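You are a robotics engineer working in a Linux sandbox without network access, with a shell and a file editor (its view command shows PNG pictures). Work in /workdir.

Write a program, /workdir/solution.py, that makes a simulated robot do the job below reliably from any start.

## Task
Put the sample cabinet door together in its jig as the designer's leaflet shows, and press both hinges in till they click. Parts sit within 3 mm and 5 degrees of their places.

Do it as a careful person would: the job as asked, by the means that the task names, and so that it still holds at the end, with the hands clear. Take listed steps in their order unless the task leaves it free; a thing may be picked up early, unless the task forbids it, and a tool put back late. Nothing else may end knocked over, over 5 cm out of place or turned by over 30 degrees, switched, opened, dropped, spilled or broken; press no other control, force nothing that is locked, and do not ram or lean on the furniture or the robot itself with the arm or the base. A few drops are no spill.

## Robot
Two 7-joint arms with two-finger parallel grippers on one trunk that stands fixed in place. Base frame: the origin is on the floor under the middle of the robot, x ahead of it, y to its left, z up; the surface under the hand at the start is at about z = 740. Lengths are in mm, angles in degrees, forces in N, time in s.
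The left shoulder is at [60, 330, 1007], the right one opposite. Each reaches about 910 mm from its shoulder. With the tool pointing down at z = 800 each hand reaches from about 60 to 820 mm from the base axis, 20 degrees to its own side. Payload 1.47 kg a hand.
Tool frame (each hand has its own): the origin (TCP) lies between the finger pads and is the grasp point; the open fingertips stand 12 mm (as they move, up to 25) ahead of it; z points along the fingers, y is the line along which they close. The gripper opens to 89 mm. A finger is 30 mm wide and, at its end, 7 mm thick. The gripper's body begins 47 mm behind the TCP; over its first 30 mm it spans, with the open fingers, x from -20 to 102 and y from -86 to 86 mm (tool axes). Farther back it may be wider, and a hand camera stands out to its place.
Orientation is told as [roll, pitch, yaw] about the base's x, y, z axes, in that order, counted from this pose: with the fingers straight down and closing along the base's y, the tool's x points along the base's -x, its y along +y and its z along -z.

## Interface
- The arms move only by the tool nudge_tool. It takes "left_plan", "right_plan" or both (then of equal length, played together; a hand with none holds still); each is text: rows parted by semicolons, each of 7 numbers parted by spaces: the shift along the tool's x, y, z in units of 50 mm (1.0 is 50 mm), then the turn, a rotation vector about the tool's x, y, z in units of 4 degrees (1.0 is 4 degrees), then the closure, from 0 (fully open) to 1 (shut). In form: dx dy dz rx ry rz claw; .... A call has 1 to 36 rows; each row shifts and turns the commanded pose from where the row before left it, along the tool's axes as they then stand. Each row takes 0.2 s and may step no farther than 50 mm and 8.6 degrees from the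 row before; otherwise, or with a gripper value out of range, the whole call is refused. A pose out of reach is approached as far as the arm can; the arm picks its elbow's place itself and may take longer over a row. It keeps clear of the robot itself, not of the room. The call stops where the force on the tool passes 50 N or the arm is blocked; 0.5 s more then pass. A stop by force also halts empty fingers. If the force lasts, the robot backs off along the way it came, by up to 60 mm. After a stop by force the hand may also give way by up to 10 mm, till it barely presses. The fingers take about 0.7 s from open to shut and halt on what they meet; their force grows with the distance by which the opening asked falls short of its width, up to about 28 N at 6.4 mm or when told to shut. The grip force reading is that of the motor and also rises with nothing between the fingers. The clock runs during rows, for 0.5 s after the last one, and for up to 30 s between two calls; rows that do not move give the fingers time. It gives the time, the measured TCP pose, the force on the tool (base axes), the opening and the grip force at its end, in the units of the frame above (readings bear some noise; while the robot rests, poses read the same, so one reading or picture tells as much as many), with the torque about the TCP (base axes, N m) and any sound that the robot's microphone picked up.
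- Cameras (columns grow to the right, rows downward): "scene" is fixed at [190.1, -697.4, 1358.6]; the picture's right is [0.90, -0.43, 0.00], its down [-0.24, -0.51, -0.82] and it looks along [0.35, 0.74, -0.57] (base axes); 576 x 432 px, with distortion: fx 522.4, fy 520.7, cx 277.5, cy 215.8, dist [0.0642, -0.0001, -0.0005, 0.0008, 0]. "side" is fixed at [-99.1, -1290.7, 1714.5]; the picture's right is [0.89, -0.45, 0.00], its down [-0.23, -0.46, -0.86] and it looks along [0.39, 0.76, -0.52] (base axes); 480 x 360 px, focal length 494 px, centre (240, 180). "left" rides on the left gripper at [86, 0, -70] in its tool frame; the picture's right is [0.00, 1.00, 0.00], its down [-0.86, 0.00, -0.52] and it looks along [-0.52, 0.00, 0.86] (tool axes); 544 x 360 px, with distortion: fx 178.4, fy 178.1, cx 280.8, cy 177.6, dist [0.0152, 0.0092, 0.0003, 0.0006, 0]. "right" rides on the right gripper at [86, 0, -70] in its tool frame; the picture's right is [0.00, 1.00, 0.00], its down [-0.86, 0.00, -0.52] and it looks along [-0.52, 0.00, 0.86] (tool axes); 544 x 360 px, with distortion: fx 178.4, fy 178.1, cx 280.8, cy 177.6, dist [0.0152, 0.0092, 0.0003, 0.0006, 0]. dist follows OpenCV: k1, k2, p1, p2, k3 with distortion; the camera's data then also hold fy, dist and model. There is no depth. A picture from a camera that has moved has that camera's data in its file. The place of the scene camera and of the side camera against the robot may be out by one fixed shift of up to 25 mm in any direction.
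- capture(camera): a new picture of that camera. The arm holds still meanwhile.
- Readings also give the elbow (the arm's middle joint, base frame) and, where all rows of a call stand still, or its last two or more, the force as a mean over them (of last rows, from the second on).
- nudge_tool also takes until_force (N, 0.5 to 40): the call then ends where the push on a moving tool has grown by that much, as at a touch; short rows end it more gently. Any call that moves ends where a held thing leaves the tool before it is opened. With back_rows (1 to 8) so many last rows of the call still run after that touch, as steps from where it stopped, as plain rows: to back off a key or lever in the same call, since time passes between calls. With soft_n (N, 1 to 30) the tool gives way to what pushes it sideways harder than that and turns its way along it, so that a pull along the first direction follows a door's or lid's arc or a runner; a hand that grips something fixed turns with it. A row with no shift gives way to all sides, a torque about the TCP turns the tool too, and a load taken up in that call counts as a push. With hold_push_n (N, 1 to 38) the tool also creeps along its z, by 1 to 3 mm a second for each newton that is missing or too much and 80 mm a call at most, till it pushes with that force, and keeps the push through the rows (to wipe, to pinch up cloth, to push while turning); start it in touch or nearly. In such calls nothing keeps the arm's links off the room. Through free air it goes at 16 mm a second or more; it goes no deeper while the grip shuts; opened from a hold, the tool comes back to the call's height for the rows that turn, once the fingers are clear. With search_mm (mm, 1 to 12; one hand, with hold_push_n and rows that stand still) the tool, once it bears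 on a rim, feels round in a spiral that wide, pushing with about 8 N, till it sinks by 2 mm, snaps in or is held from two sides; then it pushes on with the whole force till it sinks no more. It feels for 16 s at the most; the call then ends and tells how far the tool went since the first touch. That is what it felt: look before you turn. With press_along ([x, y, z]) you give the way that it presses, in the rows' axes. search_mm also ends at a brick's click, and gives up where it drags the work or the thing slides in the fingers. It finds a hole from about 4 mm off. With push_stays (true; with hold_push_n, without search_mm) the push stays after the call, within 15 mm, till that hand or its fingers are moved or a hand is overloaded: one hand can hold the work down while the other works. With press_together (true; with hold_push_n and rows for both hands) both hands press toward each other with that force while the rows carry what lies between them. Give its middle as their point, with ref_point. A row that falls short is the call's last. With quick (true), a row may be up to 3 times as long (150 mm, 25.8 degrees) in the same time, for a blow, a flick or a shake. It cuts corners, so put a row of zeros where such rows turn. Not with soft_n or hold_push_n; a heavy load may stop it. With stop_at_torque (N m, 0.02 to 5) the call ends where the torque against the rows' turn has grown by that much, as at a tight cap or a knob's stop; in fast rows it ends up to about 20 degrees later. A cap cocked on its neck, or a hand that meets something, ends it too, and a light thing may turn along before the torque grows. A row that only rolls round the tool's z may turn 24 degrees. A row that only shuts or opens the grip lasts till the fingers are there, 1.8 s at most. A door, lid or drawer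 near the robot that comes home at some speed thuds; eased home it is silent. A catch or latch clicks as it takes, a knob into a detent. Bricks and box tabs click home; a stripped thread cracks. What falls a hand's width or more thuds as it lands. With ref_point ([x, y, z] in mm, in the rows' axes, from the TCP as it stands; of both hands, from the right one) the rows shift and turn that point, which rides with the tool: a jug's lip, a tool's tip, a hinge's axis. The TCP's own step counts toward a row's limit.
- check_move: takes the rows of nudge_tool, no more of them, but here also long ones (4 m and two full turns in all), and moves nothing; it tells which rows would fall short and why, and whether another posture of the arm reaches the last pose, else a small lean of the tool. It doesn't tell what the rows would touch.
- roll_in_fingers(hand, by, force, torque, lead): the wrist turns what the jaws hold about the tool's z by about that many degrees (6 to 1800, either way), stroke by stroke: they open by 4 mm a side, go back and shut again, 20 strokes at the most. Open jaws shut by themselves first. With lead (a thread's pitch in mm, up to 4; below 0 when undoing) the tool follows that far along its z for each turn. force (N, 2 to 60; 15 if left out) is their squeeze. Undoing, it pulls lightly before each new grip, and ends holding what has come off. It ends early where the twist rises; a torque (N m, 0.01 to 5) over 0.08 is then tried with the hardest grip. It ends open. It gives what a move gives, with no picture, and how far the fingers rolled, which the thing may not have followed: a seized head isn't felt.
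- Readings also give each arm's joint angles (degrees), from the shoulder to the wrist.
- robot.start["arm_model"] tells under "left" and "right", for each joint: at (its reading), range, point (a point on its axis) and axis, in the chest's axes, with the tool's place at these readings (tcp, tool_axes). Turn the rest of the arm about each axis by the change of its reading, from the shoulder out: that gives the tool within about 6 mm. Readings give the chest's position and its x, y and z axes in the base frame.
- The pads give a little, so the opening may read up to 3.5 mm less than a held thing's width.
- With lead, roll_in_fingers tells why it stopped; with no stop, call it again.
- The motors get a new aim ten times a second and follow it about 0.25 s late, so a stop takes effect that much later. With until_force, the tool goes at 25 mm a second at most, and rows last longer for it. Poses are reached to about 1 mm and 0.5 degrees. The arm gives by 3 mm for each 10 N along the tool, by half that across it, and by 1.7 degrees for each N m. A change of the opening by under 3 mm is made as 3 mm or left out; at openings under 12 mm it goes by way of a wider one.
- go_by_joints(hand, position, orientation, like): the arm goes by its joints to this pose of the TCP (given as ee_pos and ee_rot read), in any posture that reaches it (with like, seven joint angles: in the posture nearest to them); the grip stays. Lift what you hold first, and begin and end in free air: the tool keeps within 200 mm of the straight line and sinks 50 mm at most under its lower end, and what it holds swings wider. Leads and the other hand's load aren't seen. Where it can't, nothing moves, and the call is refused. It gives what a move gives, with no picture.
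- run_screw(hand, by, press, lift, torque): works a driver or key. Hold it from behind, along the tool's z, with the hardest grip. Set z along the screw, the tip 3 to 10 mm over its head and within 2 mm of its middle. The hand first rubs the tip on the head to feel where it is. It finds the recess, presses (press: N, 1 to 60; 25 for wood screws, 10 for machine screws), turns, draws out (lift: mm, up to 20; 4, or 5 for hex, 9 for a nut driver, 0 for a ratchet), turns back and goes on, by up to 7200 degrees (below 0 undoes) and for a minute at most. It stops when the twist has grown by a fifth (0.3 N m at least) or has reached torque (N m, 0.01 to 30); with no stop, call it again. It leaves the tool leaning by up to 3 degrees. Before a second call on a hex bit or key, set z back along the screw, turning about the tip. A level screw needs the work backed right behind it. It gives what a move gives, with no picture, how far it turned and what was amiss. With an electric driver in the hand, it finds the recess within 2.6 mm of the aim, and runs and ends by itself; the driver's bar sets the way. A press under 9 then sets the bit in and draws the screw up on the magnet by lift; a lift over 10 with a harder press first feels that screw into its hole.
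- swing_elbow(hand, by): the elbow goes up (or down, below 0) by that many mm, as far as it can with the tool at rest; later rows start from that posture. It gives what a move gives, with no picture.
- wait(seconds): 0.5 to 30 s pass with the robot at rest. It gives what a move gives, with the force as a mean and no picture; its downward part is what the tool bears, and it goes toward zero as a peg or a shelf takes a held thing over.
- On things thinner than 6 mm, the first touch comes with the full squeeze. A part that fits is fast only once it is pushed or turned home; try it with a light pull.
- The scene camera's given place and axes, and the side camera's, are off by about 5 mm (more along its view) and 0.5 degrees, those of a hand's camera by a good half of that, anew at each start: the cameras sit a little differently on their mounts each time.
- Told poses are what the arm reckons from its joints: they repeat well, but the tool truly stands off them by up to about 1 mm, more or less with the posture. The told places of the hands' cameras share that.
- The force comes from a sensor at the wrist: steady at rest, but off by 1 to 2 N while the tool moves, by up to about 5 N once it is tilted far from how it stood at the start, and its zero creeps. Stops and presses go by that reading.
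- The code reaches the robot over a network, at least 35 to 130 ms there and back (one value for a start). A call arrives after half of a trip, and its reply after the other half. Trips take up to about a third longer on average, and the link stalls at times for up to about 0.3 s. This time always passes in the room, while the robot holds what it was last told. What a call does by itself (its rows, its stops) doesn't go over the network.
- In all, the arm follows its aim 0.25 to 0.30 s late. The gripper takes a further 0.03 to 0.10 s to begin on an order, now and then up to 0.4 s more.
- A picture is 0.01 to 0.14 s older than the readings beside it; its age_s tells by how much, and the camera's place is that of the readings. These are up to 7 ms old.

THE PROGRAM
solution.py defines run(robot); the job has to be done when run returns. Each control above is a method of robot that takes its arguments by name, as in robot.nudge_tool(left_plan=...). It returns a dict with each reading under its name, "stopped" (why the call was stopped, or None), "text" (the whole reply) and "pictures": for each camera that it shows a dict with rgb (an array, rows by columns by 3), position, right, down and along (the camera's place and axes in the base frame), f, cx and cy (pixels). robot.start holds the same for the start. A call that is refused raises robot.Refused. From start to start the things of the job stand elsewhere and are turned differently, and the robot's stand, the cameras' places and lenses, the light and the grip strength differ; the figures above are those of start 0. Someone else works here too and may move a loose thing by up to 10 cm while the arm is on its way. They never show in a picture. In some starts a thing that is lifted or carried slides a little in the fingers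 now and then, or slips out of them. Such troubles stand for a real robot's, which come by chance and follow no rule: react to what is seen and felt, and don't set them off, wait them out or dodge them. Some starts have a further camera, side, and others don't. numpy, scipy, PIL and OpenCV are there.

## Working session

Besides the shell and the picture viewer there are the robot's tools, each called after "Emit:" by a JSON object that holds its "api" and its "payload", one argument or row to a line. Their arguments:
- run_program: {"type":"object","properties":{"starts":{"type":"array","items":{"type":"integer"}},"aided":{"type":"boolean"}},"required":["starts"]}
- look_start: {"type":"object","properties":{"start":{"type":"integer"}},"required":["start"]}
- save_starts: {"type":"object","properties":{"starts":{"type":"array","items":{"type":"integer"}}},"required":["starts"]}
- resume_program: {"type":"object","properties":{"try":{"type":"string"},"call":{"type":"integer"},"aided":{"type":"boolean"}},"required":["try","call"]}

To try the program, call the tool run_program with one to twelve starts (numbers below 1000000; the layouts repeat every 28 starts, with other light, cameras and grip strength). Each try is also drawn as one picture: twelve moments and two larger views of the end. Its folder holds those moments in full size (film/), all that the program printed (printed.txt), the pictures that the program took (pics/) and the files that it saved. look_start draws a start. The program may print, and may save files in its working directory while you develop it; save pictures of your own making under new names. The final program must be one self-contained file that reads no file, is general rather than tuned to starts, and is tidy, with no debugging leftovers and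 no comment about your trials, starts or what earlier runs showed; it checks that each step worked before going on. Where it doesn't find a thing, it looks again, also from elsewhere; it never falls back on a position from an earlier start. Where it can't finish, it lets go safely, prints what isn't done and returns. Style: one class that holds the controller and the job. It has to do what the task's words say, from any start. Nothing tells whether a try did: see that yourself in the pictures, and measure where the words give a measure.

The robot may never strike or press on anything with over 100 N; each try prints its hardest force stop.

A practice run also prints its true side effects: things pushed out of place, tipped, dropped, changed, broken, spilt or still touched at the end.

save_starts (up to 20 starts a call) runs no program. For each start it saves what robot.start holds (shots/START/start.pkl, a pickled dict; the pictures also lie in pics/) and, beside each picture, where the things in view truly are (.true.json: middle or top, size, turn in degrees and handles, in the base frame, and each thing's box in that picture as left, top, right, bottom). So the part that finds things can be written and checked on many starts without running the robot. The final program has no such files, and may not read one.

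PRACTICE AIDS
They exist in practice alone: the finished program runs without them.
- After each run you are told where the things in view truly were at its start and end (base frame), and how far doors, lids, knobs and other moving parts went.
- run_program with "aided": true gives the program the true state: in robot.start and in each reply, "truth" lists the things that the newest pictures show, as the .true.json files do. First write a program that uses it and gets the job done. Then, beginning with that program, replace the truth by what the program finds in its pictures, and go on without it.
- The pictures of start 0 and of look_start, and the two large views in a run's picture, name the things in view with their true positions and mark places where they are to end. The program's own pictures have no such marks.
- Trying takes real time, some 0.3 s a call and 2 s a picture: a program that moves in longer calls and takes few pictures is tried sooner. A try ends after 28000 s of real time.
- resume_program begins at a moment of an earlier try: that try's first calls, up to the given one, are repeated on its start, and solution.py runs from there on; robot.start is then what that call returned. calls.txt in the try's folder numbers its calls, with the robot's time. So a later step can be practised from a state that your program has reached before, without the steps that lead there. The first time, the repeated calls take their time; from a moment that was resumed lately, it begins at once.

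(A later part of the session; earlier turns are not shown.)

View /workdir/v/a.png

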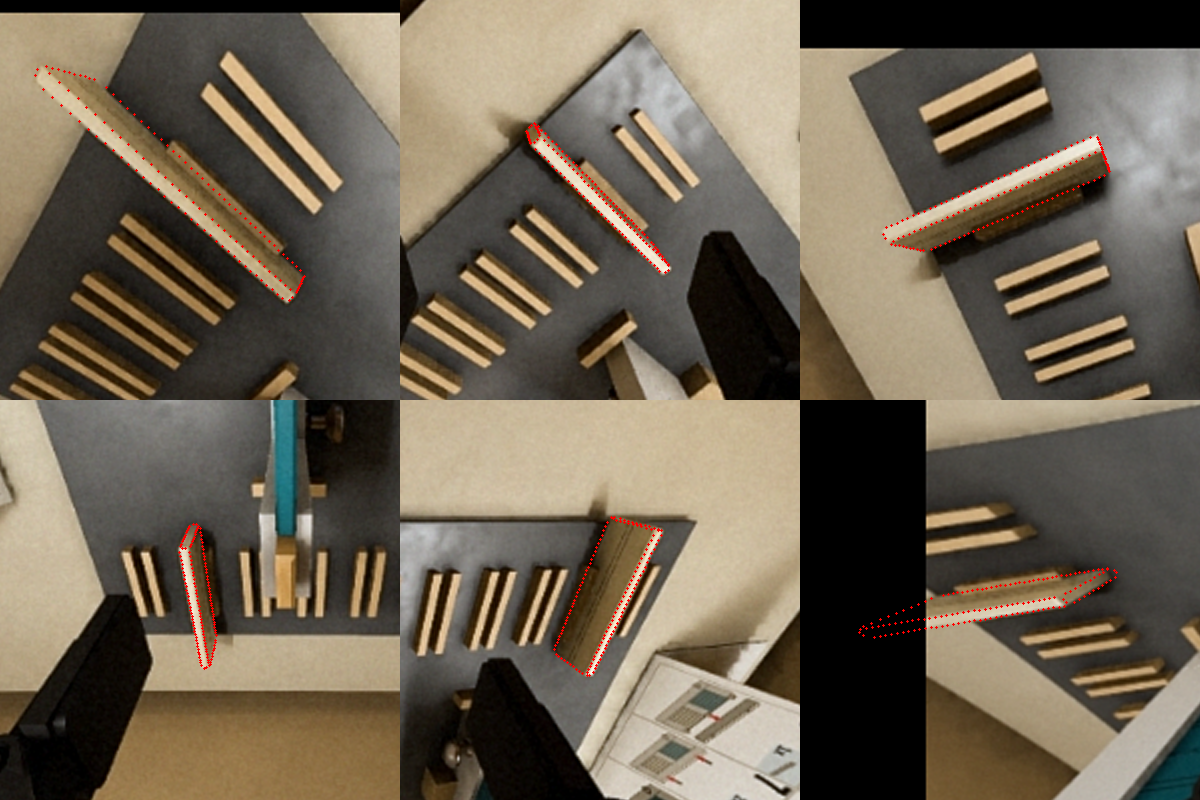

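```bash
cd /workdir && ls && wc -l src/*.py dev/*.py && cat build.sh rs.sh tr.sh && cat src/a_const.py src/b_geom.py src/c_arm.py
```

```text
__pycache__
build.sh
dev
dv.py
ed.py
geo.py
meas.py
mont.py
pics
rs.sh
runs
shots
solution.py
src
start0
t1.py
t2.py
t3.py
t4.py
t5.py
t6.py
tr.sh
trace.txt
truth.py
v
    18 src/a_const.py
   161 src/b_geom.py
   138 src/c_arm.py
   181 src/d_vision.py
    86 src/e_shapes.py
   367 src/f_find.py
    81 src/g_grips.py
    50 src/h_seats.py
   293 src/m_control.py
   177 src/n_plan.py
   137 src/o_handle.py
    85 src/p_job.py
   148 src/q_hands.py
   140 src/r_job.py
    34 dev/base0.py
    28 dev/ex2.py
    41 dev/ex3.py
    17 dev/ex4.py
    29 dev/ex5.py
    12 dev/ex6.py
    14 dev/ex7.py
    27 dev/kin0.py
    82 dev/log.py
     4 dev/resume.py
    14 dev/survey0.py
     6 dev/survey1.py
  2370 total
#!/bin/bash
# usage: build.sh [devtail.py ...]
cd /workdir; cat src/*.py > solution.py
for f in "$@"; do cat $f >> solution.py; done
python3 -m py_compile solution.py && wc -l solution.py
#!/bin/bash
# usage: rs.sh rundirprefix call : build a solution that resumes from a checkpoint
d=$(ls -d /workdir/runs/$1*)
cat > /workdir/dev/resume.py <<F
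def run(robot):
    A,_=restore(robot,'$d/ck$(printf %03d $2).pkl')
    $3
    A.build(); A.park(A.working); print([s.name for s in A.open_seats()])
F
/workdir/build.sh dev/log.py dev/resume.py
#!/bin/bash
# usage: tr.sh rundir [fromcall] [tocall] : notes only, with call numbers
awk -v a=${2:-0} -v b=${3:-99999} '/^#/{n=substr($1,2)+0; if($0~/stopped|sound|heard/ && $0!~/changed by as much/ && n>=a && n<=b) print substr($0,1,12) substr($0,index($0," o")); next} n>=a && n<=b {print n, $0}' /workdir/runs/$1*/trace.txt | sed 's/   > //; s/  */ /g; s/\[ /[/g; s/array//g' | cut -c1-${W:-170}
"""Assembles the sample cabinet door in its jig and presses both hinges in.

Lengths are in mm. A pose is a 4x4 matrix. A box is a pose whose axes are scaled to its half
sizes, so a pose times a stack of boxes moves them. The jig's frame has its origin on the board
under the middle of the knob stile, x away from the robot and y toward the knob.
"""
import copy
import itertools
from types import SimpleNamespace

import cv2
import numpy as np
from scipy.sparse.csgraph import dijkstra
from scipy.spatial.transform import Rotation

HANDS = ("left", "right")
X, Y, Z = np.eye(3)
TOOL_DOWN = np.diag([-1.0, 1.0, -1.0])


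# ------------------------------------------------------------------------------------ geometry

def pose(position=(0, 0, 0), rotation=None):
    result = np.eye(4)
    result[:3, 3] = position
    if rotation is not None:
        result[:3, :3] = rotation
    return result


def shift(x=0.0, y=0.0, z=0.0):
    return pose((x, y, z))


def turn(axis, degrees):
    return pose(rotation=Rotation.from_rotvec(np.multiply(axis, degrees), degrees=True).as_matrix())


def inverse(frame):
    return np.linalg.inv(frame)


def apply(frame, points):
    """Points moved by one pose, or by each of a stack of poses."""
    points = np.asarray(points, float)
    origin = frame[..., :3, 3] if points.ndim == 1 else frame[..., None, :3, 3]
    return points @ np.swapaxes(frame[..., :3, :3], -1, -2) + origin


def unit(vector):
    vector = np.asarray(vector, float)
    return vector / np.linalg.norm(vector, axis=-1, keepdims=True).clip(1e-9)


def twisted(frame, twist):
    """The pose shifted along, and turned (radians) about, its own axes."""
    return frame @ pose(twist[:3], Rotation.from_rotvec(twist[3:]).as_matrix())


def twist_between(start, end):
    step = inverse(start) @ end
    return np.r_[step[:3, 3], Rotation.from_matrix(step[:3, :3]).as_rotvec()]


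def apart(first, second):
    """Distance and angle (degrees) between two poses."""
    twist = twist_between(first, second)
    return np.linalg.norm(twist[:3]), np.degrees(np.linalg.norm(twist[3:]))


def box(x, y, z):
    """A box from its ranges along the axes; a single number is a range either side of zero."""
    spans = np.array([(-span, span) if np.isscalar(span) else span for span in (x, y, z)], float)
    return pose(spans.mean(1), np.diag(np.abs(spans[:, 1] - spans[:, 0]) / 2))


def box_parts(boxes):
    half = np.linalg.norm(boxes[..., :3, :3], axis=-2)
    return boxes[..., :3, 3], boxes[..., :3, :3] / half[..., None, :], half


def box_skin(boxes, spacing):
    """Points that cover the faces of the boxes."""
    points = []
    for solid in boxes:
        half = box_parts(solid)[2]
        ticks = [np.linspace(-1, 1, int(np.ceil(2 * h / spacing)) + 1) for h in half]
        grid = np.stack(np.meshgrid(*ticks), -1).reshape(-1, 3)
        points.append(apply(solid, grid[np.abs(grid).max(1) == 1]))
    return np.concatenate(points)


def box_distance(points, boxes, limit):
    """Each point's signed distance to the nearest box, told no farther than the limit."""
    flat = np.ascontiguousarray(points.reshape(-1, 3).T, np.float32)
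    nearest = np.full(flat.shape[1], limit, np.float32)
    low, high = flat.min(1), flat.max(1)
    for centre, axes, half in zip(*box_parts(boxes)):
        extent = np.abs(axes) @ half + limit
        if (centre - extent > high).any() or (centre + extent < low).any():
            continue
        near = np.flatnonzero(flat[2] < np.float32(centre[2] + extent[2]))
        for axis in (1, 0):
            near = near[np.abs(flat[axis, near] - np.float32(centre[axis])) < extent[axis]]
        over = np.abs(axes.T @ (flat[:, near] - centre[:, None])) - half[:, None]
        distance = np.linalg.norm(over.clip(0), axis=0) + over.max(0, initial=-np.inf).clip(max=0)
        nearest[near] = np.minimum(nearest[near], distance)
    return nearest.reshape(points.shape[:-1])


def box_gaps(movers, sweeps, boxes, limit=12.0):
    """How far each mover stays from the boxes at least, while it is shifted by its sweep."""
    sweeps = np.broadcast_to(sweeps, movers.shape[:-2] + (3,)).reshape(-1, 3, 1) / 2
    flat = movers.reshape(-1, 4, 4)[:, :3]
    spans = np.concatenate([flat[..., :3], sweeps, flat[..., 3:] + sweeps], 2).T.astype(np.float32, order="C")
    extents = np.abs(spans[:4]).sum(0) + limit
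    low, high = spans[4] - extents, spans[4] + extents
    lowest, highest = low.min(1, initial=np.inf), high.max(1, initial=-np.inf)
    gaps = np.full(len(flat), limit)
    first, second = np.triu_indices(4, 1)
    for centre, axes, half in zip(*(values.astype(np.float32) for values in box_parts(boxes))):
        bottom, top = centre - np.abs(axes) @ half, centre + np.abs(axes) @ half
        if (bottom > highest).any() or (top < lowest).any():
            continue
        near = np.flatnonzero(((low < top[:, None]) & (high > bottom[:, None])).all(0) & (gaps > 0))
        local = axes.T @ spans[..., near]
        edges, offsets = local[:4], local[4] - (centre @ axes)[:, None]
        beyond = np.abs(offsets) - half[:, None]
        faces = (beyond - np.abs(edges).sum(0)).max(0)
        open_cases = (faces < gaps[near]) & (beyond.max(0) > 0) & ((beyond > -50).sum(0) > 1)
        edges, offsets = edges[..., open_cases], offsets[:, open_cases]
        normals = np.concatenate([np.cross(edges[first], edges[second], axis=1)]
                                 + [np.cross(axis, edges, axisb=1, axisc=1) for axis in np.eye(3, dtype=np.float32)])
        reach = half @ np.abs(normals) + sum(np.abs((normals * edge).sum(1)) for edge in edges)
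        others = (np.abs((normals * offsets).sum(1)) - reach) / np.sqrt((normals ** 2).sum(1) + 1e-6)
        faces[open_cases] = np.maximum(faces[open_cases], others.max(0))
        gaps[near] = np.minimum(gaps[near], faces)
    return gaps.reshape(movers.shape[:-2])


def shrunk(boxes, by):
    _, axes, half = box_parts(boxes)
    result = boxes.copy()
    result[..., :3, :3] = axes * (half - by).clip(0.5)[..., None, :]
    return result


def hidden(eye, points, boxes, grow=0.0):
    """Which points the boxes hide from the eye."""
    if not len(boxes) or not len(points):
        return np.zeros(len(points), bool)
    centre, axes, half = box_parts(boxes)
    start = np.einsum("bi,bij->bj", eye - centre, axes)[:, :, None]
    way = np.swapaxes(axes, 1, 2) @ (points - eye).T
    way[np.abs(way) < 1e-9] = 1e-9
    middle, spread = -start / way, (half + grow)[:, :, None] / np.abs(way)
    enter, leave = (middle - spread).max(1), (middle + spread).min(1)
    return ((enter < leave) & (enter < 1) & (enter > 0)).any(0)


def box_edges(solid, top_only=False):
    corners = np.array(list(itertools.product((-1, 1), repeat=3)))
    pairs = [(a, b) for a, b in itertools.combinations(corners, 2)
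             if (a != b).sum() == 1 and (not top_only or a[2] == b[2] == 1)]
    return apply(solid, np.reshape(pairs, (-1, 3))).reshape(-1, 2, 3)


def edge_samples(edges, spacing):
    """Points along the edges, clear of their ends, with the edges' directions."""
    points, tangents = [], []
    for start, end in edges:
        count = max(1, round(np.linalg.norm(end - start) / spacing))
        points.append(start + ((np.arange(count) + 1) / (count + 1))[:, None] * (end - start))
        tangents.append(np.tile(unit(end - start), (count, 1)))
    return np.concatenate(points), np.concatenate(tangents)


def other_hand(hand):
    return HANDS[1 - HANDS.index(hand)]


# ------------------------------------------------------------------------------------- the arms

# Balls that fill the links of the upright right arm: joints before the link, middle from the
# shoulder, radius. The left arm is its mirror image.
LINK_BALLS = np.array([
    (0, 0, 0, -200, 62), (0, 0, 0, -100, 55), (1, 0, 0, 0, 58), (2, 0, 70, 0, 52),
    (2, 0, 70, 90, 50), (2, 0, 10, 140, 52), (3, 0, 0, 200, 52), (3, 45, 55, 250, 48),
    (3, 52, 55, 293, 48), (4, 52, -10, 293, 48), (4, 52, -78, 293, 46), (4, 15, -78, 345, 44),
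    (4, -25, -70, 400, 46), (4, -25, 0, 415, 50), (5, -25, 0, 490, 47), (5, -25, -45, 545, 40),
    (5, -25, -58, 590, 36), (5, -25, -55, 635, 42), (6, -25, 5, 635, 46), (6, -65, 0, 635, 46),
    (6, -101, 0, 625, 47), (6, -101, 0, 680, 44), (7, -101, 0, 720, 48)], float)
JOINT_WEIGHTS = np.array([1.5, 1.5, 1.2, 1.2, 0.7, 0.7, 0.3])
ARM_REACH = 649.0
WRIST_LENGTH, WRIST_OFFSET = 247.0, 76.0
FULL_OPENING = 88.8
CAMERA_MOUNT = pose((86.2, 0, -69.9), Rotation.from_euler("ZX", (90, -31.14), degrees=True).as_matrix())


def fingertip(opening):
    """How far the fingertips stand ahead of the TCP."""
    return np.sqrt(55.0 ** 2 - (opening / 2 - 9) ** 2) - 29.9


def gripper_boxes(opening):
    """The gripper in its tool frame: the two pads first, the camera last."""
    gap, tip = opening / 2, fingertip(opening)
    fingers = [((-15, 15), (gap, gap + 7), (tip - 38, tip)),
               ((-12, 12), (gap + 5, gap + 9.5), (tip - 38, tip - 9)),
               ((-15, 15), (gap - 1, gap + 21), (tip - 62, tip - 36)),
               ((-9, 9), (gap + 10, gap + 32), (tip - 70, tip - 52)),
               ((-9, 9), (40, 52 + 0.77 * gap), (-90, tip - 63))]
    solids = [box(x, np.multiply(side, y), z) for x, y, z in fingers for side in (-1, 1)]
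    return np.array(solids + [
        box(21, 50, (-80, -47)), box(31, 50, (-115, -80)), box(38, 48, (-150, -115)),
        box((-59, -30), 16, (-135, -87)), box((30, 85), 7, (-140, -85)),
        CAMERA_MOUNT @ box(14, 13, (-28, 0))])


def arm_model(told, chest, mirrored):
    axes = unit(told["axis"])
    cross = np.swapaxes(np.cross(axes[:, None], np.eye(3)), 1, 2)
    left, _, right = np.linalg.svd(np.transpose(told["tool_axes"]))
    arm = SimpleNamespace(
        at=np.array(told["at"]), range=np.array(told["range"]), axes=axes, cross=cross,
        points=np.add(told["point"], chest), tool=pose(np.add(told["tcp"], chest), left @ right),
        sign=-1.0 if mirrored else 1.0, ball_links=LINK_BALLS[:, 0].astype(int))
    upright = link_frames(arm, np.zeros((1, 7)))[0, arm.ball_links]
    middles = arm.points[0] + LINK_BALLS[:, 1:4] * (1, arm.sign, 1)
    arm.balls = np.einsum("bij,bj->bi", inverse(upright), np.c_[middles, np.ones(len(middles))])
    return arm


def link_frames(arm, joints):
    """For each posture, how the base and each of the seven links has moved from the told one."""
    angles = np.radians(joints - arm.at)[..., None, None]
    rotations = (np.eye(3) + np.sin(angles) * arm.cross
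                 + (1 - np.cos(angles)) * (arm.cross @ arm.cross))
    frames = np.tile(np.eye(4), (len(joints), 8, 1, 1))
    frames[:, 1:, :3, :3] = rotations
    frames[:, 1:, :3, 3] = arm.points - np.einsum("njab,jb->nja", rotations, arm.points)
    for link in range(2, 8):
        frames[:, link] = frames[:, link - 1] @ frames[:, link]
    return frames


def tool_poses(arm, joints):
    return link_frames(arm, joints)[:, 7] @ arm.tool


def link_balls(arm, joints):
    frames = link_frames(arm, joints)[:, arm.ball_links, :3]
    return np.einsum("nbij,bj->nbi", frames, arm.balls)


def tool_and_jacobian(arm, joints):
    """The tool's poses and their Jacobians, with 300 mm counted as one radian."""
    frames = link_frames(arm, joints)
    tool = frames[:, 7] @ arm.tool
    axes = np.einsum("njab,jb->nja", frames[:, :7, :3, :3], arm.axes)
    points = np.einsum("njab,jb->nja", frames[:, :7, :3, :3], arm.points) + frames[:, :7, :3, 3]
    linear = np.cross(axes, tool[:, None, :3, 3] - points) / 300
    return tool, np.swapaxes(np.concatenate([linear, axes], 2), 1, 2)


def solve_joints(arm, targets, seeds, rounds=45):
    """Damped least squares from each seed to its target: the postures, and which arrived."""
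    joints = np.array(seeds, float)
    arrived = np.zeros(len(joints), bool)
    for _ in range(rounds):
        busy = np.flatnonzero(~arrived)
        if not len(busy):
            break
        tool, jacobian = tool_and_jacobian(arm, joints[busy])
        goal = targets[busy]
        error = np.c_[(goal[:, :3, 3] - tool[:, :3, 3]) / 300, Rotation.from_matrix(
            goal[:, :3, :3] @ np.swapaxes(tool[:, :3, :3], 1, 2)).as_rotvec()]
        arrived[busy] = np.linalg.norm(error, axis=1) < 1e-3
        transposed = np.swapaxes(jacobian, 1, 2)
        step = (transposed @ np.linalg.solve(jacobian @ transposed + 1e-3 * np.eye(6),
                                             error[..., None]))[..., 0]
        step *= np.minimum(1, 0.4 / np.abs(step).max(1, keepdims=True).clip(1e-9))
        joints[busy] = np.clip(joints[busy] + np.degrees(step),
                               arm.range[:, 0] + 6, arm.range[:, 1] - 6)
    return joints, arrived


def within_reach(arm, targets):
    """A quick test: whether the wrist could lie within the arm's length of the shoulder."""
    along = targets[:, :3, 2]
    offset = targets[:, :3, 3] - WRIST_LENGTH * along - arm.points[0]
    ahead = np.einsum("ni,ni->n", offset, along)
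    aside = np.linalg.norm(offset - ahead[:, None] * along, axis=1)
    return np.hypot(ahead, aside - WRIST_OFFSET) < ARM_REACH - 4


def posture_seeds(arm, targets):
    """Elbow-up postures to start from, several for each target."""
    wrist = targets[:, :3, 3] - WRIST_LENGTH * targets[:, :3, 2] - arm.points[0]
    heading = arm.sign * np.degrees(np.arctan2(wrist[:, 1], wrist[:, 0]))
    shapes = np.array([(-0.7 * elbow, 25, elbow, 100, roll, bend, 0) for elbow in (0, -35, 35)
                       for roll, bend in ((0, 60), (0, -35), (105, 70), (-105, 70))], float)
    seeds = np.tile(shapes, (len(targets), 1, 1))
    seeds[..., 0] += heading[:, None]
    tools = tool_poses(arm, seeds.reshape(-1, 7)).reshape(len(targets), -1, 4, 4)
    left = np.swapaxes(tools[..., :3, :3], -1, -2) @ targets[:, None, :3, :3]
    roll = np.arctan2(left[..., 1, 0] - left[..., 0, 1], left[..., 0, 0] + left[..., 1, 1])
    seeds[..., 6] = np.clip(arm.sign * np.degrees(roll), -160, 160)
    return seeds


def posture_cost(arm, joints):
    """Small for postures far from the joints' ends and from singularities, elbow up."""
    spare = np.minimum(joints - arm.range[:, 0], arm.range[:, 1] - joints)
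    weakest = np.linalg.svd(tool_and_jacobian(arm, joints)[1], compute_uv=False)[:, -1]
    return ((((28 - spare).clip(0) / 12) ** 2).sum(1) + ((0.2 - weakest).clip(0) / 0.08) ** 2
            + (joints[:, 2] / 50) ** 2)
```

```bash
cd /workdir && cat src/d_vision.py src/e_shapes.py
```

```text
# --------------------------------------------------------------------------------------- seeing

# The outline of one open finger as its hand's camera sees it, in the tool's frame.
FINGER_OUTLINE = np.array([
    ((-14.1, 44.4, -20), (-14.1, 44.4, 7)), ((-11, 44.4, 9.8), (11, 44.4, 9.8)),
    ((14, 47.4, 11.2), (14, 50.9, 11.2)), ((15, 52.1, 2), (15, 52.1, 9)),
    ((12, 55.2, -22), (12, 55.2, -2))])


def make_view(picture, hand, tool, mount, opening):
    """A hand camera's picture, with the boxes of the gripper that stands in it."""
    image = np.asarray(picture["rgb"], np.float32)
    return SimpleNamespace(
        hand=hand, paint=None, image=image * np.float32(200 / np.percentile(image.max(2), 97)),
        tool=tool, camera=tool @ mount, gripper=tool @ gripper_boxes(opening)[:-2],
        focal=np.array([picture["f"], picture.get("fy", picture["f"])]),
        centre=np.array([picture["cx"], picture["cy"]]),
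        distortion=np.array(picture.get("dist", np.zeros(5)), float))


def project(view, points):
    """The pixels of points; those behind or far beside the camera fall outside the picture."""
    local = (points - view.camera[:3, 3]) @ view.camera[:3, :3]
    depth = local[..., 2].clip(1e-3)
    x, y = (local[..., 0] / depth).clip(-3, 3), (local[..., 1] / depth).clip(-3, 3)
    k1, k2, p1, p2, k3 = view.distortion
    square = x * x + y * y
    radial = 1 + square * (k1 + square * (k2 + square * k3))
    return view.centre + view.focal * np.stack([
        x * radial + 2 * p1 * x * y + p2 * (square + 2 * x * x),
        y * radial + 2 * p2 * x * y + p1 * (square + 2 * y * y)], -1)


def undistort(view, pixels):
    """Pixels as points on the plane one unit ahead of the camera."""
    matrix = np.array([(view.focal[0], 0, view.centre[0]), (0, view.focal[1], view.centre[1]), Z])
    pixels = np.asarray(pixels, float).reshape(-1, 1, 2)
    return cv2.undistortPoints(pixels, matrix, view.distortion).reshape(-1, 2)


def rays(view, pixels):
    flat = undistort(view, pixels)
    return unit(np.c_[flat, np.ones(len(flat))] @ view.camera[:3, :3].T)


def colours(view, pixels):
    grid = np.asarray(pixels, np.float32).reshape(len(pixels), -1, 2)
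    values = cv2.remap(view.image, grid, None, cv2.INTER_CUBIC, borderMode=cv2.BORDER_REPLICATE)
    return values.reshape(pixels.shape[:-1] + (3,))


def visible(view, points, solids):
    """Which points the picture shows, with the solids and the gripper in the way."""
    pixels = project(view, points)
    seen = ((pixels > 3) & (pixels < np.array(view.image.shape[1::-1]) - 4)).all(1)
    eye = view.camera[:3, 3]
    seen[seen] = ~hidden(eye, points[seen], view.gripper, grow=1.0)
    seen[seen] = ~hidden(eye, points[seen], solids, grow=-0.25)
    return seen


def edge_matches(view, points, tangents, reach):
    """Searches the picture across each model edge, up to reach pixels either way.

    Gives the pixels that each point moves across its edge per mm along the base's axes, and the
    offsets and weights of the three strongest edges found there. In a view with a paint, only
    edges that have this colour on one side count.
    """
    pixels = project(view, points[:, None] + np.r_[np.zeros((1, 3)), np.eye(3) * 0.1])
    slopes = (pixels[:, 1:] - pixels[:, :1]) / 0.1
    along = unit(np.einsum("ni,nij->nj", tangents, slopes))
    across = along[:, ::-1] * (1, -1)
    steps = np.arange(-reach - 1.5, reach + 1.51, 0.5)
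    strips = colours(view, pixels[:, 0, None, None] + steps[:, None] * across[:, None, None]
                     + np.array([-1.5, 0, 1.5])[:, None, None] * along[:, None, None])
    profile = strips.mean(1)
    rise = (profile[:, 4:] + profile[:, 3:-1] - profile[:, 1:-3] - profile[:, :-4]) / 3
    slant = np.linalg.norm(strips[:, 2, 2:-2] - strips[:, 0, 2:-2], axis=-1) / 3
    strength = np.linalg.norm(rise, axis=-1)
    before, middle, after = strength[:, :-2], strength[:, 1:-1], strength[:, 2:]
    peaks = np.where((middle > before) & (middle >= after), middle - 1.5 * slant[:, 1:-1], 0)
    if view.paint is not None:
        painted = (warmth(profile) / warmth(view.paint) > 0.5) & (profile[..., 1] > 0.6 * view.paint[1])
        peaks = peaks * (painted[:, :-6] | painted[:, 6:])
    offsets = steps[3:-3] + 0.25 * (before - after) / np.minimum(before - 2 * middle + after, -1e-6)
    best = np.argsort(-peaks, axis=1)[:, :3]
    peaks = (np.take_along_axis(peaks, best, 1) - 2).clip(0)
    offsets = np.where(peaks > 0, np.take_along_axis(offsets, best, 1), 99)
    return np.einsum("nij,nj->ni", slopes, across), offsets, peaks / (peaks + 10)


def twist_slopes(frame, points, slopes):
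    """How the edge offsets change with a twist of the frame that carries the points."""
    moment = np.cross(points - frame[:3, 3], slopes)
    return np.c_[slopes @ frame[:3, :3], moment @ frame[:3, :3]]


def robust_step(design, offsets, weights, spread, prior_step, prior_sigma):
    """The change that lays most model edges on picture edges, narrowing in from the spread."""
    step = np.zeros(design.shape[1])
    for sigma in spread * np.array([1, 1, 0.7, 0.5, 0.5]):
        misses = offsets - (design @ step)[:, None]
        belief = weights * np.exp(-0.5 * (misses / sigma) ** 2)
        belief *= weights / (belief.sum(1, keepdims=True) + 0.1) / (1 + sigma ** 2)
        information = design.T @ (design * belief.sum(1)[:, None]) + np.diag(prior_sigma ** -2.0)
        pull = design.T @ (belief * misses).sum(1) + (prior_step - step) / prior_sigma ** 2
        step += np.linalg.solve(information, pull)
    return step


def shape_matches(view, shape, frame, solids, reach):
    """The shape's edge points that the view shows, and their matches in it."""
    points, tangents = shape.outline(apply(inverse(frame), view.camera[:3, 3]))
    points, tangents = apply(frame, points), tangents @ frame[:3, :3].T
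    seen = visible(view, points, np.concatenate([solids, frame @ shape.screens]))
    if seen.sum() < 3:
        return np.zeros((0, 3)), np.zeros((0, 3)), np.zeros((0, 3)), np.zeros((0, 3))
    return (points[seen], *edge_matches(view, points[seen], tangents[seen], reach))


def fit_pose(views, shape, frame, solids, slack=(20, 20), reaches=(8, 4, 2, 2)):
    """Lays the shape on the pictures' edges. Slack is how far (mm, degrees) it may be off."""
    start = frame
    sigma = np.r_[np.broadcast_to(slack[0], 3), np.radians(np.broadcast_to(slack[1], 3))]
    for reach in reaches:
        matches = [shape_matches(view, shape, frame, solids, reach) for view in views]
        points, slopes, offsets, weights = map(np.concatenate, zip(*matches))
        frame = twisted(frame, robust_step(twist_slopes(frame, points, slopes), offsets, weights,
                                           reach / 2, twist_between(frame, start), sigma))
    return frame


def support(views, shape, frame, solids, tolerance=1.0):
    """The share of the shape's visible edge points that lie on edges, and their number."""
    matches = [shape_matches(view, shape, frame, solids, 2) for view in views]
    _, _, offsets, weights = map(np.concatenate, zip(*matches))
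    hits = ((np.abs(offsets) < tolerance) * (2 * weights).clip(0, 1)).max(1, initial=0)
    return hits.sum() / max(len(hits), 20), len(hits)


def calibrate(views, shape, frame, solids):
    """Fits a fixed shape together with the way each hand's camera sits on its mount.

    The shape settles how the cameras are turned, the open fingers how they are shifted.
    """
    mounts, start = dict.fromkeys(HANDS, CAMERA_MOUNT), frame
    fingers, directions = edge_samples(np.r_[FINGER_OUTLINE, FINGER_OUTLINE * (1, -1, 1)], 3)
    sigma = np.r_[[20, 20, 2], np.radians([0.1, 0.1, 3]), np.tile([3] * 3 + [0.005] * 3, 2)]
    for stage, reach in enumerate((8, 6, 4, 6, 4, 3, 2, 2)):
        rows = []
        for view in views:
            view.camera = view.tool @ mounts[view.hand]
            matches = [(1, *shape_matches(view, shape, frame, solids, reach))]
            if stage > 2:
                points = apply(view.tool, fingers)
                matches.append((0, points, *edge_matches(
                    view, points, directions @ view.tool[:3, :3].T, reach)))
            for on_shape, points, slopes, offsets, weights in matches:
                mount = -twist_slopes(view.camera, points, slopes)
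                rows.append((np.hstack([on_shape * twist_slopes(frame, points, slopes)]
                                       + [mount * (hand == view.hand) for hand in HANDS]),
                             offsets, weights))
        back = [twist_between(frame, start)] + [
            twist_between(mounts[hand], CAMERA_MOUNT) for hand in HANDS]
        step = robust_step(*map(np.concatenate, zip(*rows)), reach / 2, np.concatenate(back), sigma)
        frame = twisted(frame, step[:6])
        for hand, twist in zip(HANDS, step[6:].reshape(2, 6)):
            mounts[hand] = twisted(mounts[hand], twist)
    for view in views:
        view.camera = view.tool @ mounts[view.hand]
    return frame, mounts


def plan_view(view, frame, x_range, y_range, step):
    """The picture laid on the frame's xy plane, rows along x, and where it covers that plane."""
    x, y = np.meshgrid(np.arange(*x_range, step), np.arange(*y_range, step), indexing="ij")
    points = apply(frame, np.stack([x, y, np.zeros(x.shape)], -1).reshape(-1, 3))
    image = colours(view, project(view, points).reshape(x.shape + (2,)))
    return image, visible(view, points, NO_BOXES).reshape(x.shape)


# -------------------------------------------------------------------------------------- the kit

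def make_shape(solids, edges, spacing, **details):
    """A thing's boxes, the main one first, and the points on its edges that pictures show."""
    samples = edge_samples(np.concatenate(edges), spacing)
    return SimpleNamespace(**{"solids": np.array(solids), "screens": np.array(solids),
                              "outline": lambda eye: samples, **details})


def ring(radius, corners=16):
    angles = np.linspace(0, 2 * np.pi, corners + 1)
    points = radius / np.cos(np.pi / corners) * np.c_[np.cos(angles), np.sin(angles), 0 * angles]
    return np.stack([points[:-1], points[1:]], 1)


NO_BOXES = np.zeros((0, 4, 4))
TABLE_HEIGHT, BOARD_THICKNESS, STILE_HEIGHT = 740.0, 9.0, 45.0
BOARD = box((-170, 190), 390, (-BOARD_THICKNESS, 0))
JIG_BLOCKS = np.array(
    [shift(x, y) @ box(14.5, 20, (0, 24)) for x in (-25.5, 25.5) for y in (-120, 80)]
    + [shift(0, y) @ box(30, 5.5, (0, 16)) for y in (-206.5, 206.5)]
    + [shift(x, -272) @ box(16, 25, (0, 20)) for x in (-105, -5, 95)]
    + [shift(x, -352) @ box(14, 14, (0, 8)) for x in (-80, 0)])
RACK_PLACES = np.array([shift(x, 310, 20) for x in range(-130, 141, 54)])
RACKS = np.array([place @ box((4.4 * side, 13 * side), 40, (-20, -8))
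                  for place in RACK_PLACES for side in (-1, 1)])
KNOB = box((-41, -11), (135, 165), (7, 37))
KNOB_STILE_BODY = box(11, 200, (0, STILE_HEIGHT))
KNOB_STILE = make_shape([KNOB_STILE_BODY], [
    box_edges(KNOB_STILE_BODY, True), box_edges(box(4.5, 191.5, (0, STILE_HEIGHT)), True)], 5)
JIG = make_shape([KNOB_STILE_BODY, KNOB, *JIG_BLOCKS], [
    box_edges(solid, True) for solid in (KNOB_STILE_BODY, BOARD, *JIG_BLOCKS)], 6)
ROOM = np.array([
    BOARD, box((-247, 450), 500, (-700, -BOARD_THICKNESS)), box(1500, (505, 700), 1500),
    box((455, 700), 1500, 1500), box((-135, 700), (-1200, -508), (-700, 170)),
    box((-40, 700), (-1200, -570), (170, 300))])
TRUNK = np.array([box((-200, 175), 460, (600, 742)), box((-120, -10), 50, (742, 1800))])
LEAFLET_SHEET = turn(Y, 31) @ box((0, 4), 210, (0, 310))
LEAFLET = make_shape([LEAFLET_SHEET, box((100, 190), 210, (0, 160))], [
    apply(LEAFLET_SHEET, [(-1, -1, 1), (-1, -1, -1), (-1, -1, -1), (-1, 1, -1), (-1, 1, -1),
                          (-1, 1, 1)]).reshape(-1, 2, 3)], 8, screens=NO_BOXES)

# A part's own frame is the jig's frame moved to the part's middle, as the part sits in the door.
RAIL_PITCH, RAIL_LENGTH, TENON_LENGTH, GROOVE_DEPTH = 177.5, 107.0, 18.0, 8.0
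RAIL_BODY = box(11, 22.5, RAIL_LENGTH / 2)
TENONS = np.array([shift(z=end * 62.5) @ box(4, 13.5, TENON_LENGTH / 2) for end in (-1, 1)])
TENON_EDGES = np.array(
    [((x, y, end * 55), (x, y, end * 69)) for x in (-4, 4) for y in (-13.5, 13.5) for end in (-1, 1)]
    + [((x, -11, end * 71.5), (x, 11, end * 71.5)) for x in (-1.5, 1.5) for end in (-1, 1)])
RAIL = make_shape([RAIL_BODY, *TENONS], [box_edges(RAIL_BODY), TENON_EDGES], 5, name="rail",
                  symmetries=[np.eye(4), turn(Y, 180)],
                  screens=np.array([RAIL_BODY, *(TENONS @ box(1, 1, 0.72))]))
SLAT_BODY = box(4, 73, 20)
SLAT = make_shape([SLAT_BODY], [box_edges(SLAT_BODY)], 4, name="slat",
                  symmetries=[np.eye(4)] + [turn(axis, 180) for axis in (X, Y, Z)])
STILE_BODY = box(11, 200, STILE_HEIGHT / 2)
HOLE_PLACES = np.array([(0, y, STILE_HEIGHT / 2) for y in (-130, 130)])
HOLE_EDGES = np.concatenate([ring(7.0) + place for place in HOLE_PLACES])
HOLES = make_shape([STILE_BODY], [HOLE_EDGES], 3)
STILE = make_shape([STILE_BODY], [box_edges(STILE_BODY), HOLE_EDGES], 6, name="hinge stile",
                   symmetries=[np.eye(4), turn(Z, 180)])
HINGE_RADIUS, HINGE_LENGTH = 7.0, 32.0


def hinge_outline(eye):
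    """The rim of the barrel as seen from the eye: its two sides and the arcs at its ends."""
    facing = np.arctan2(eye[1], eye[0])
    side = np.arccos(HINGE_RADIUS / max(np.hypot(*eye[:2]), HINGE_RADIUS))
    points, tangents = [], []
    for angle in (facing - side, facing + side):
        for z in np.arange(-13, 14, 2.0):
            points.append((HINGE_RADIUS * np.cos(angle), HINGE_RADIUS * np.sin(angle), z))
            tangents.append(Z)
    for z in (-15.0, 15.0):
        away = np.pi * (np.sign(z) * eye[2] > 15)
        for angle in facing + away + np.linspace(-1, 1, 7):
            points.append((HINGE_RADIUS * np.cos(angle), HINGE_RADIUS * np.sin(angle), z))
            tangents.append((-np.sin(angle), np.cos(angle), 0))
    return np.array(points), np.array(tangents)


HINGE = SimpleNamespace(name="hinge", screens=NO_BOXES, outline=hinge_outline,
                        symmetries=[turn(Z, spin) for spin in range(0, 360, 30)],
                        solids=box(HINGE_RADIUS, HINGE_RADIUS, HINGE_LENGTH / 2)[None])
```

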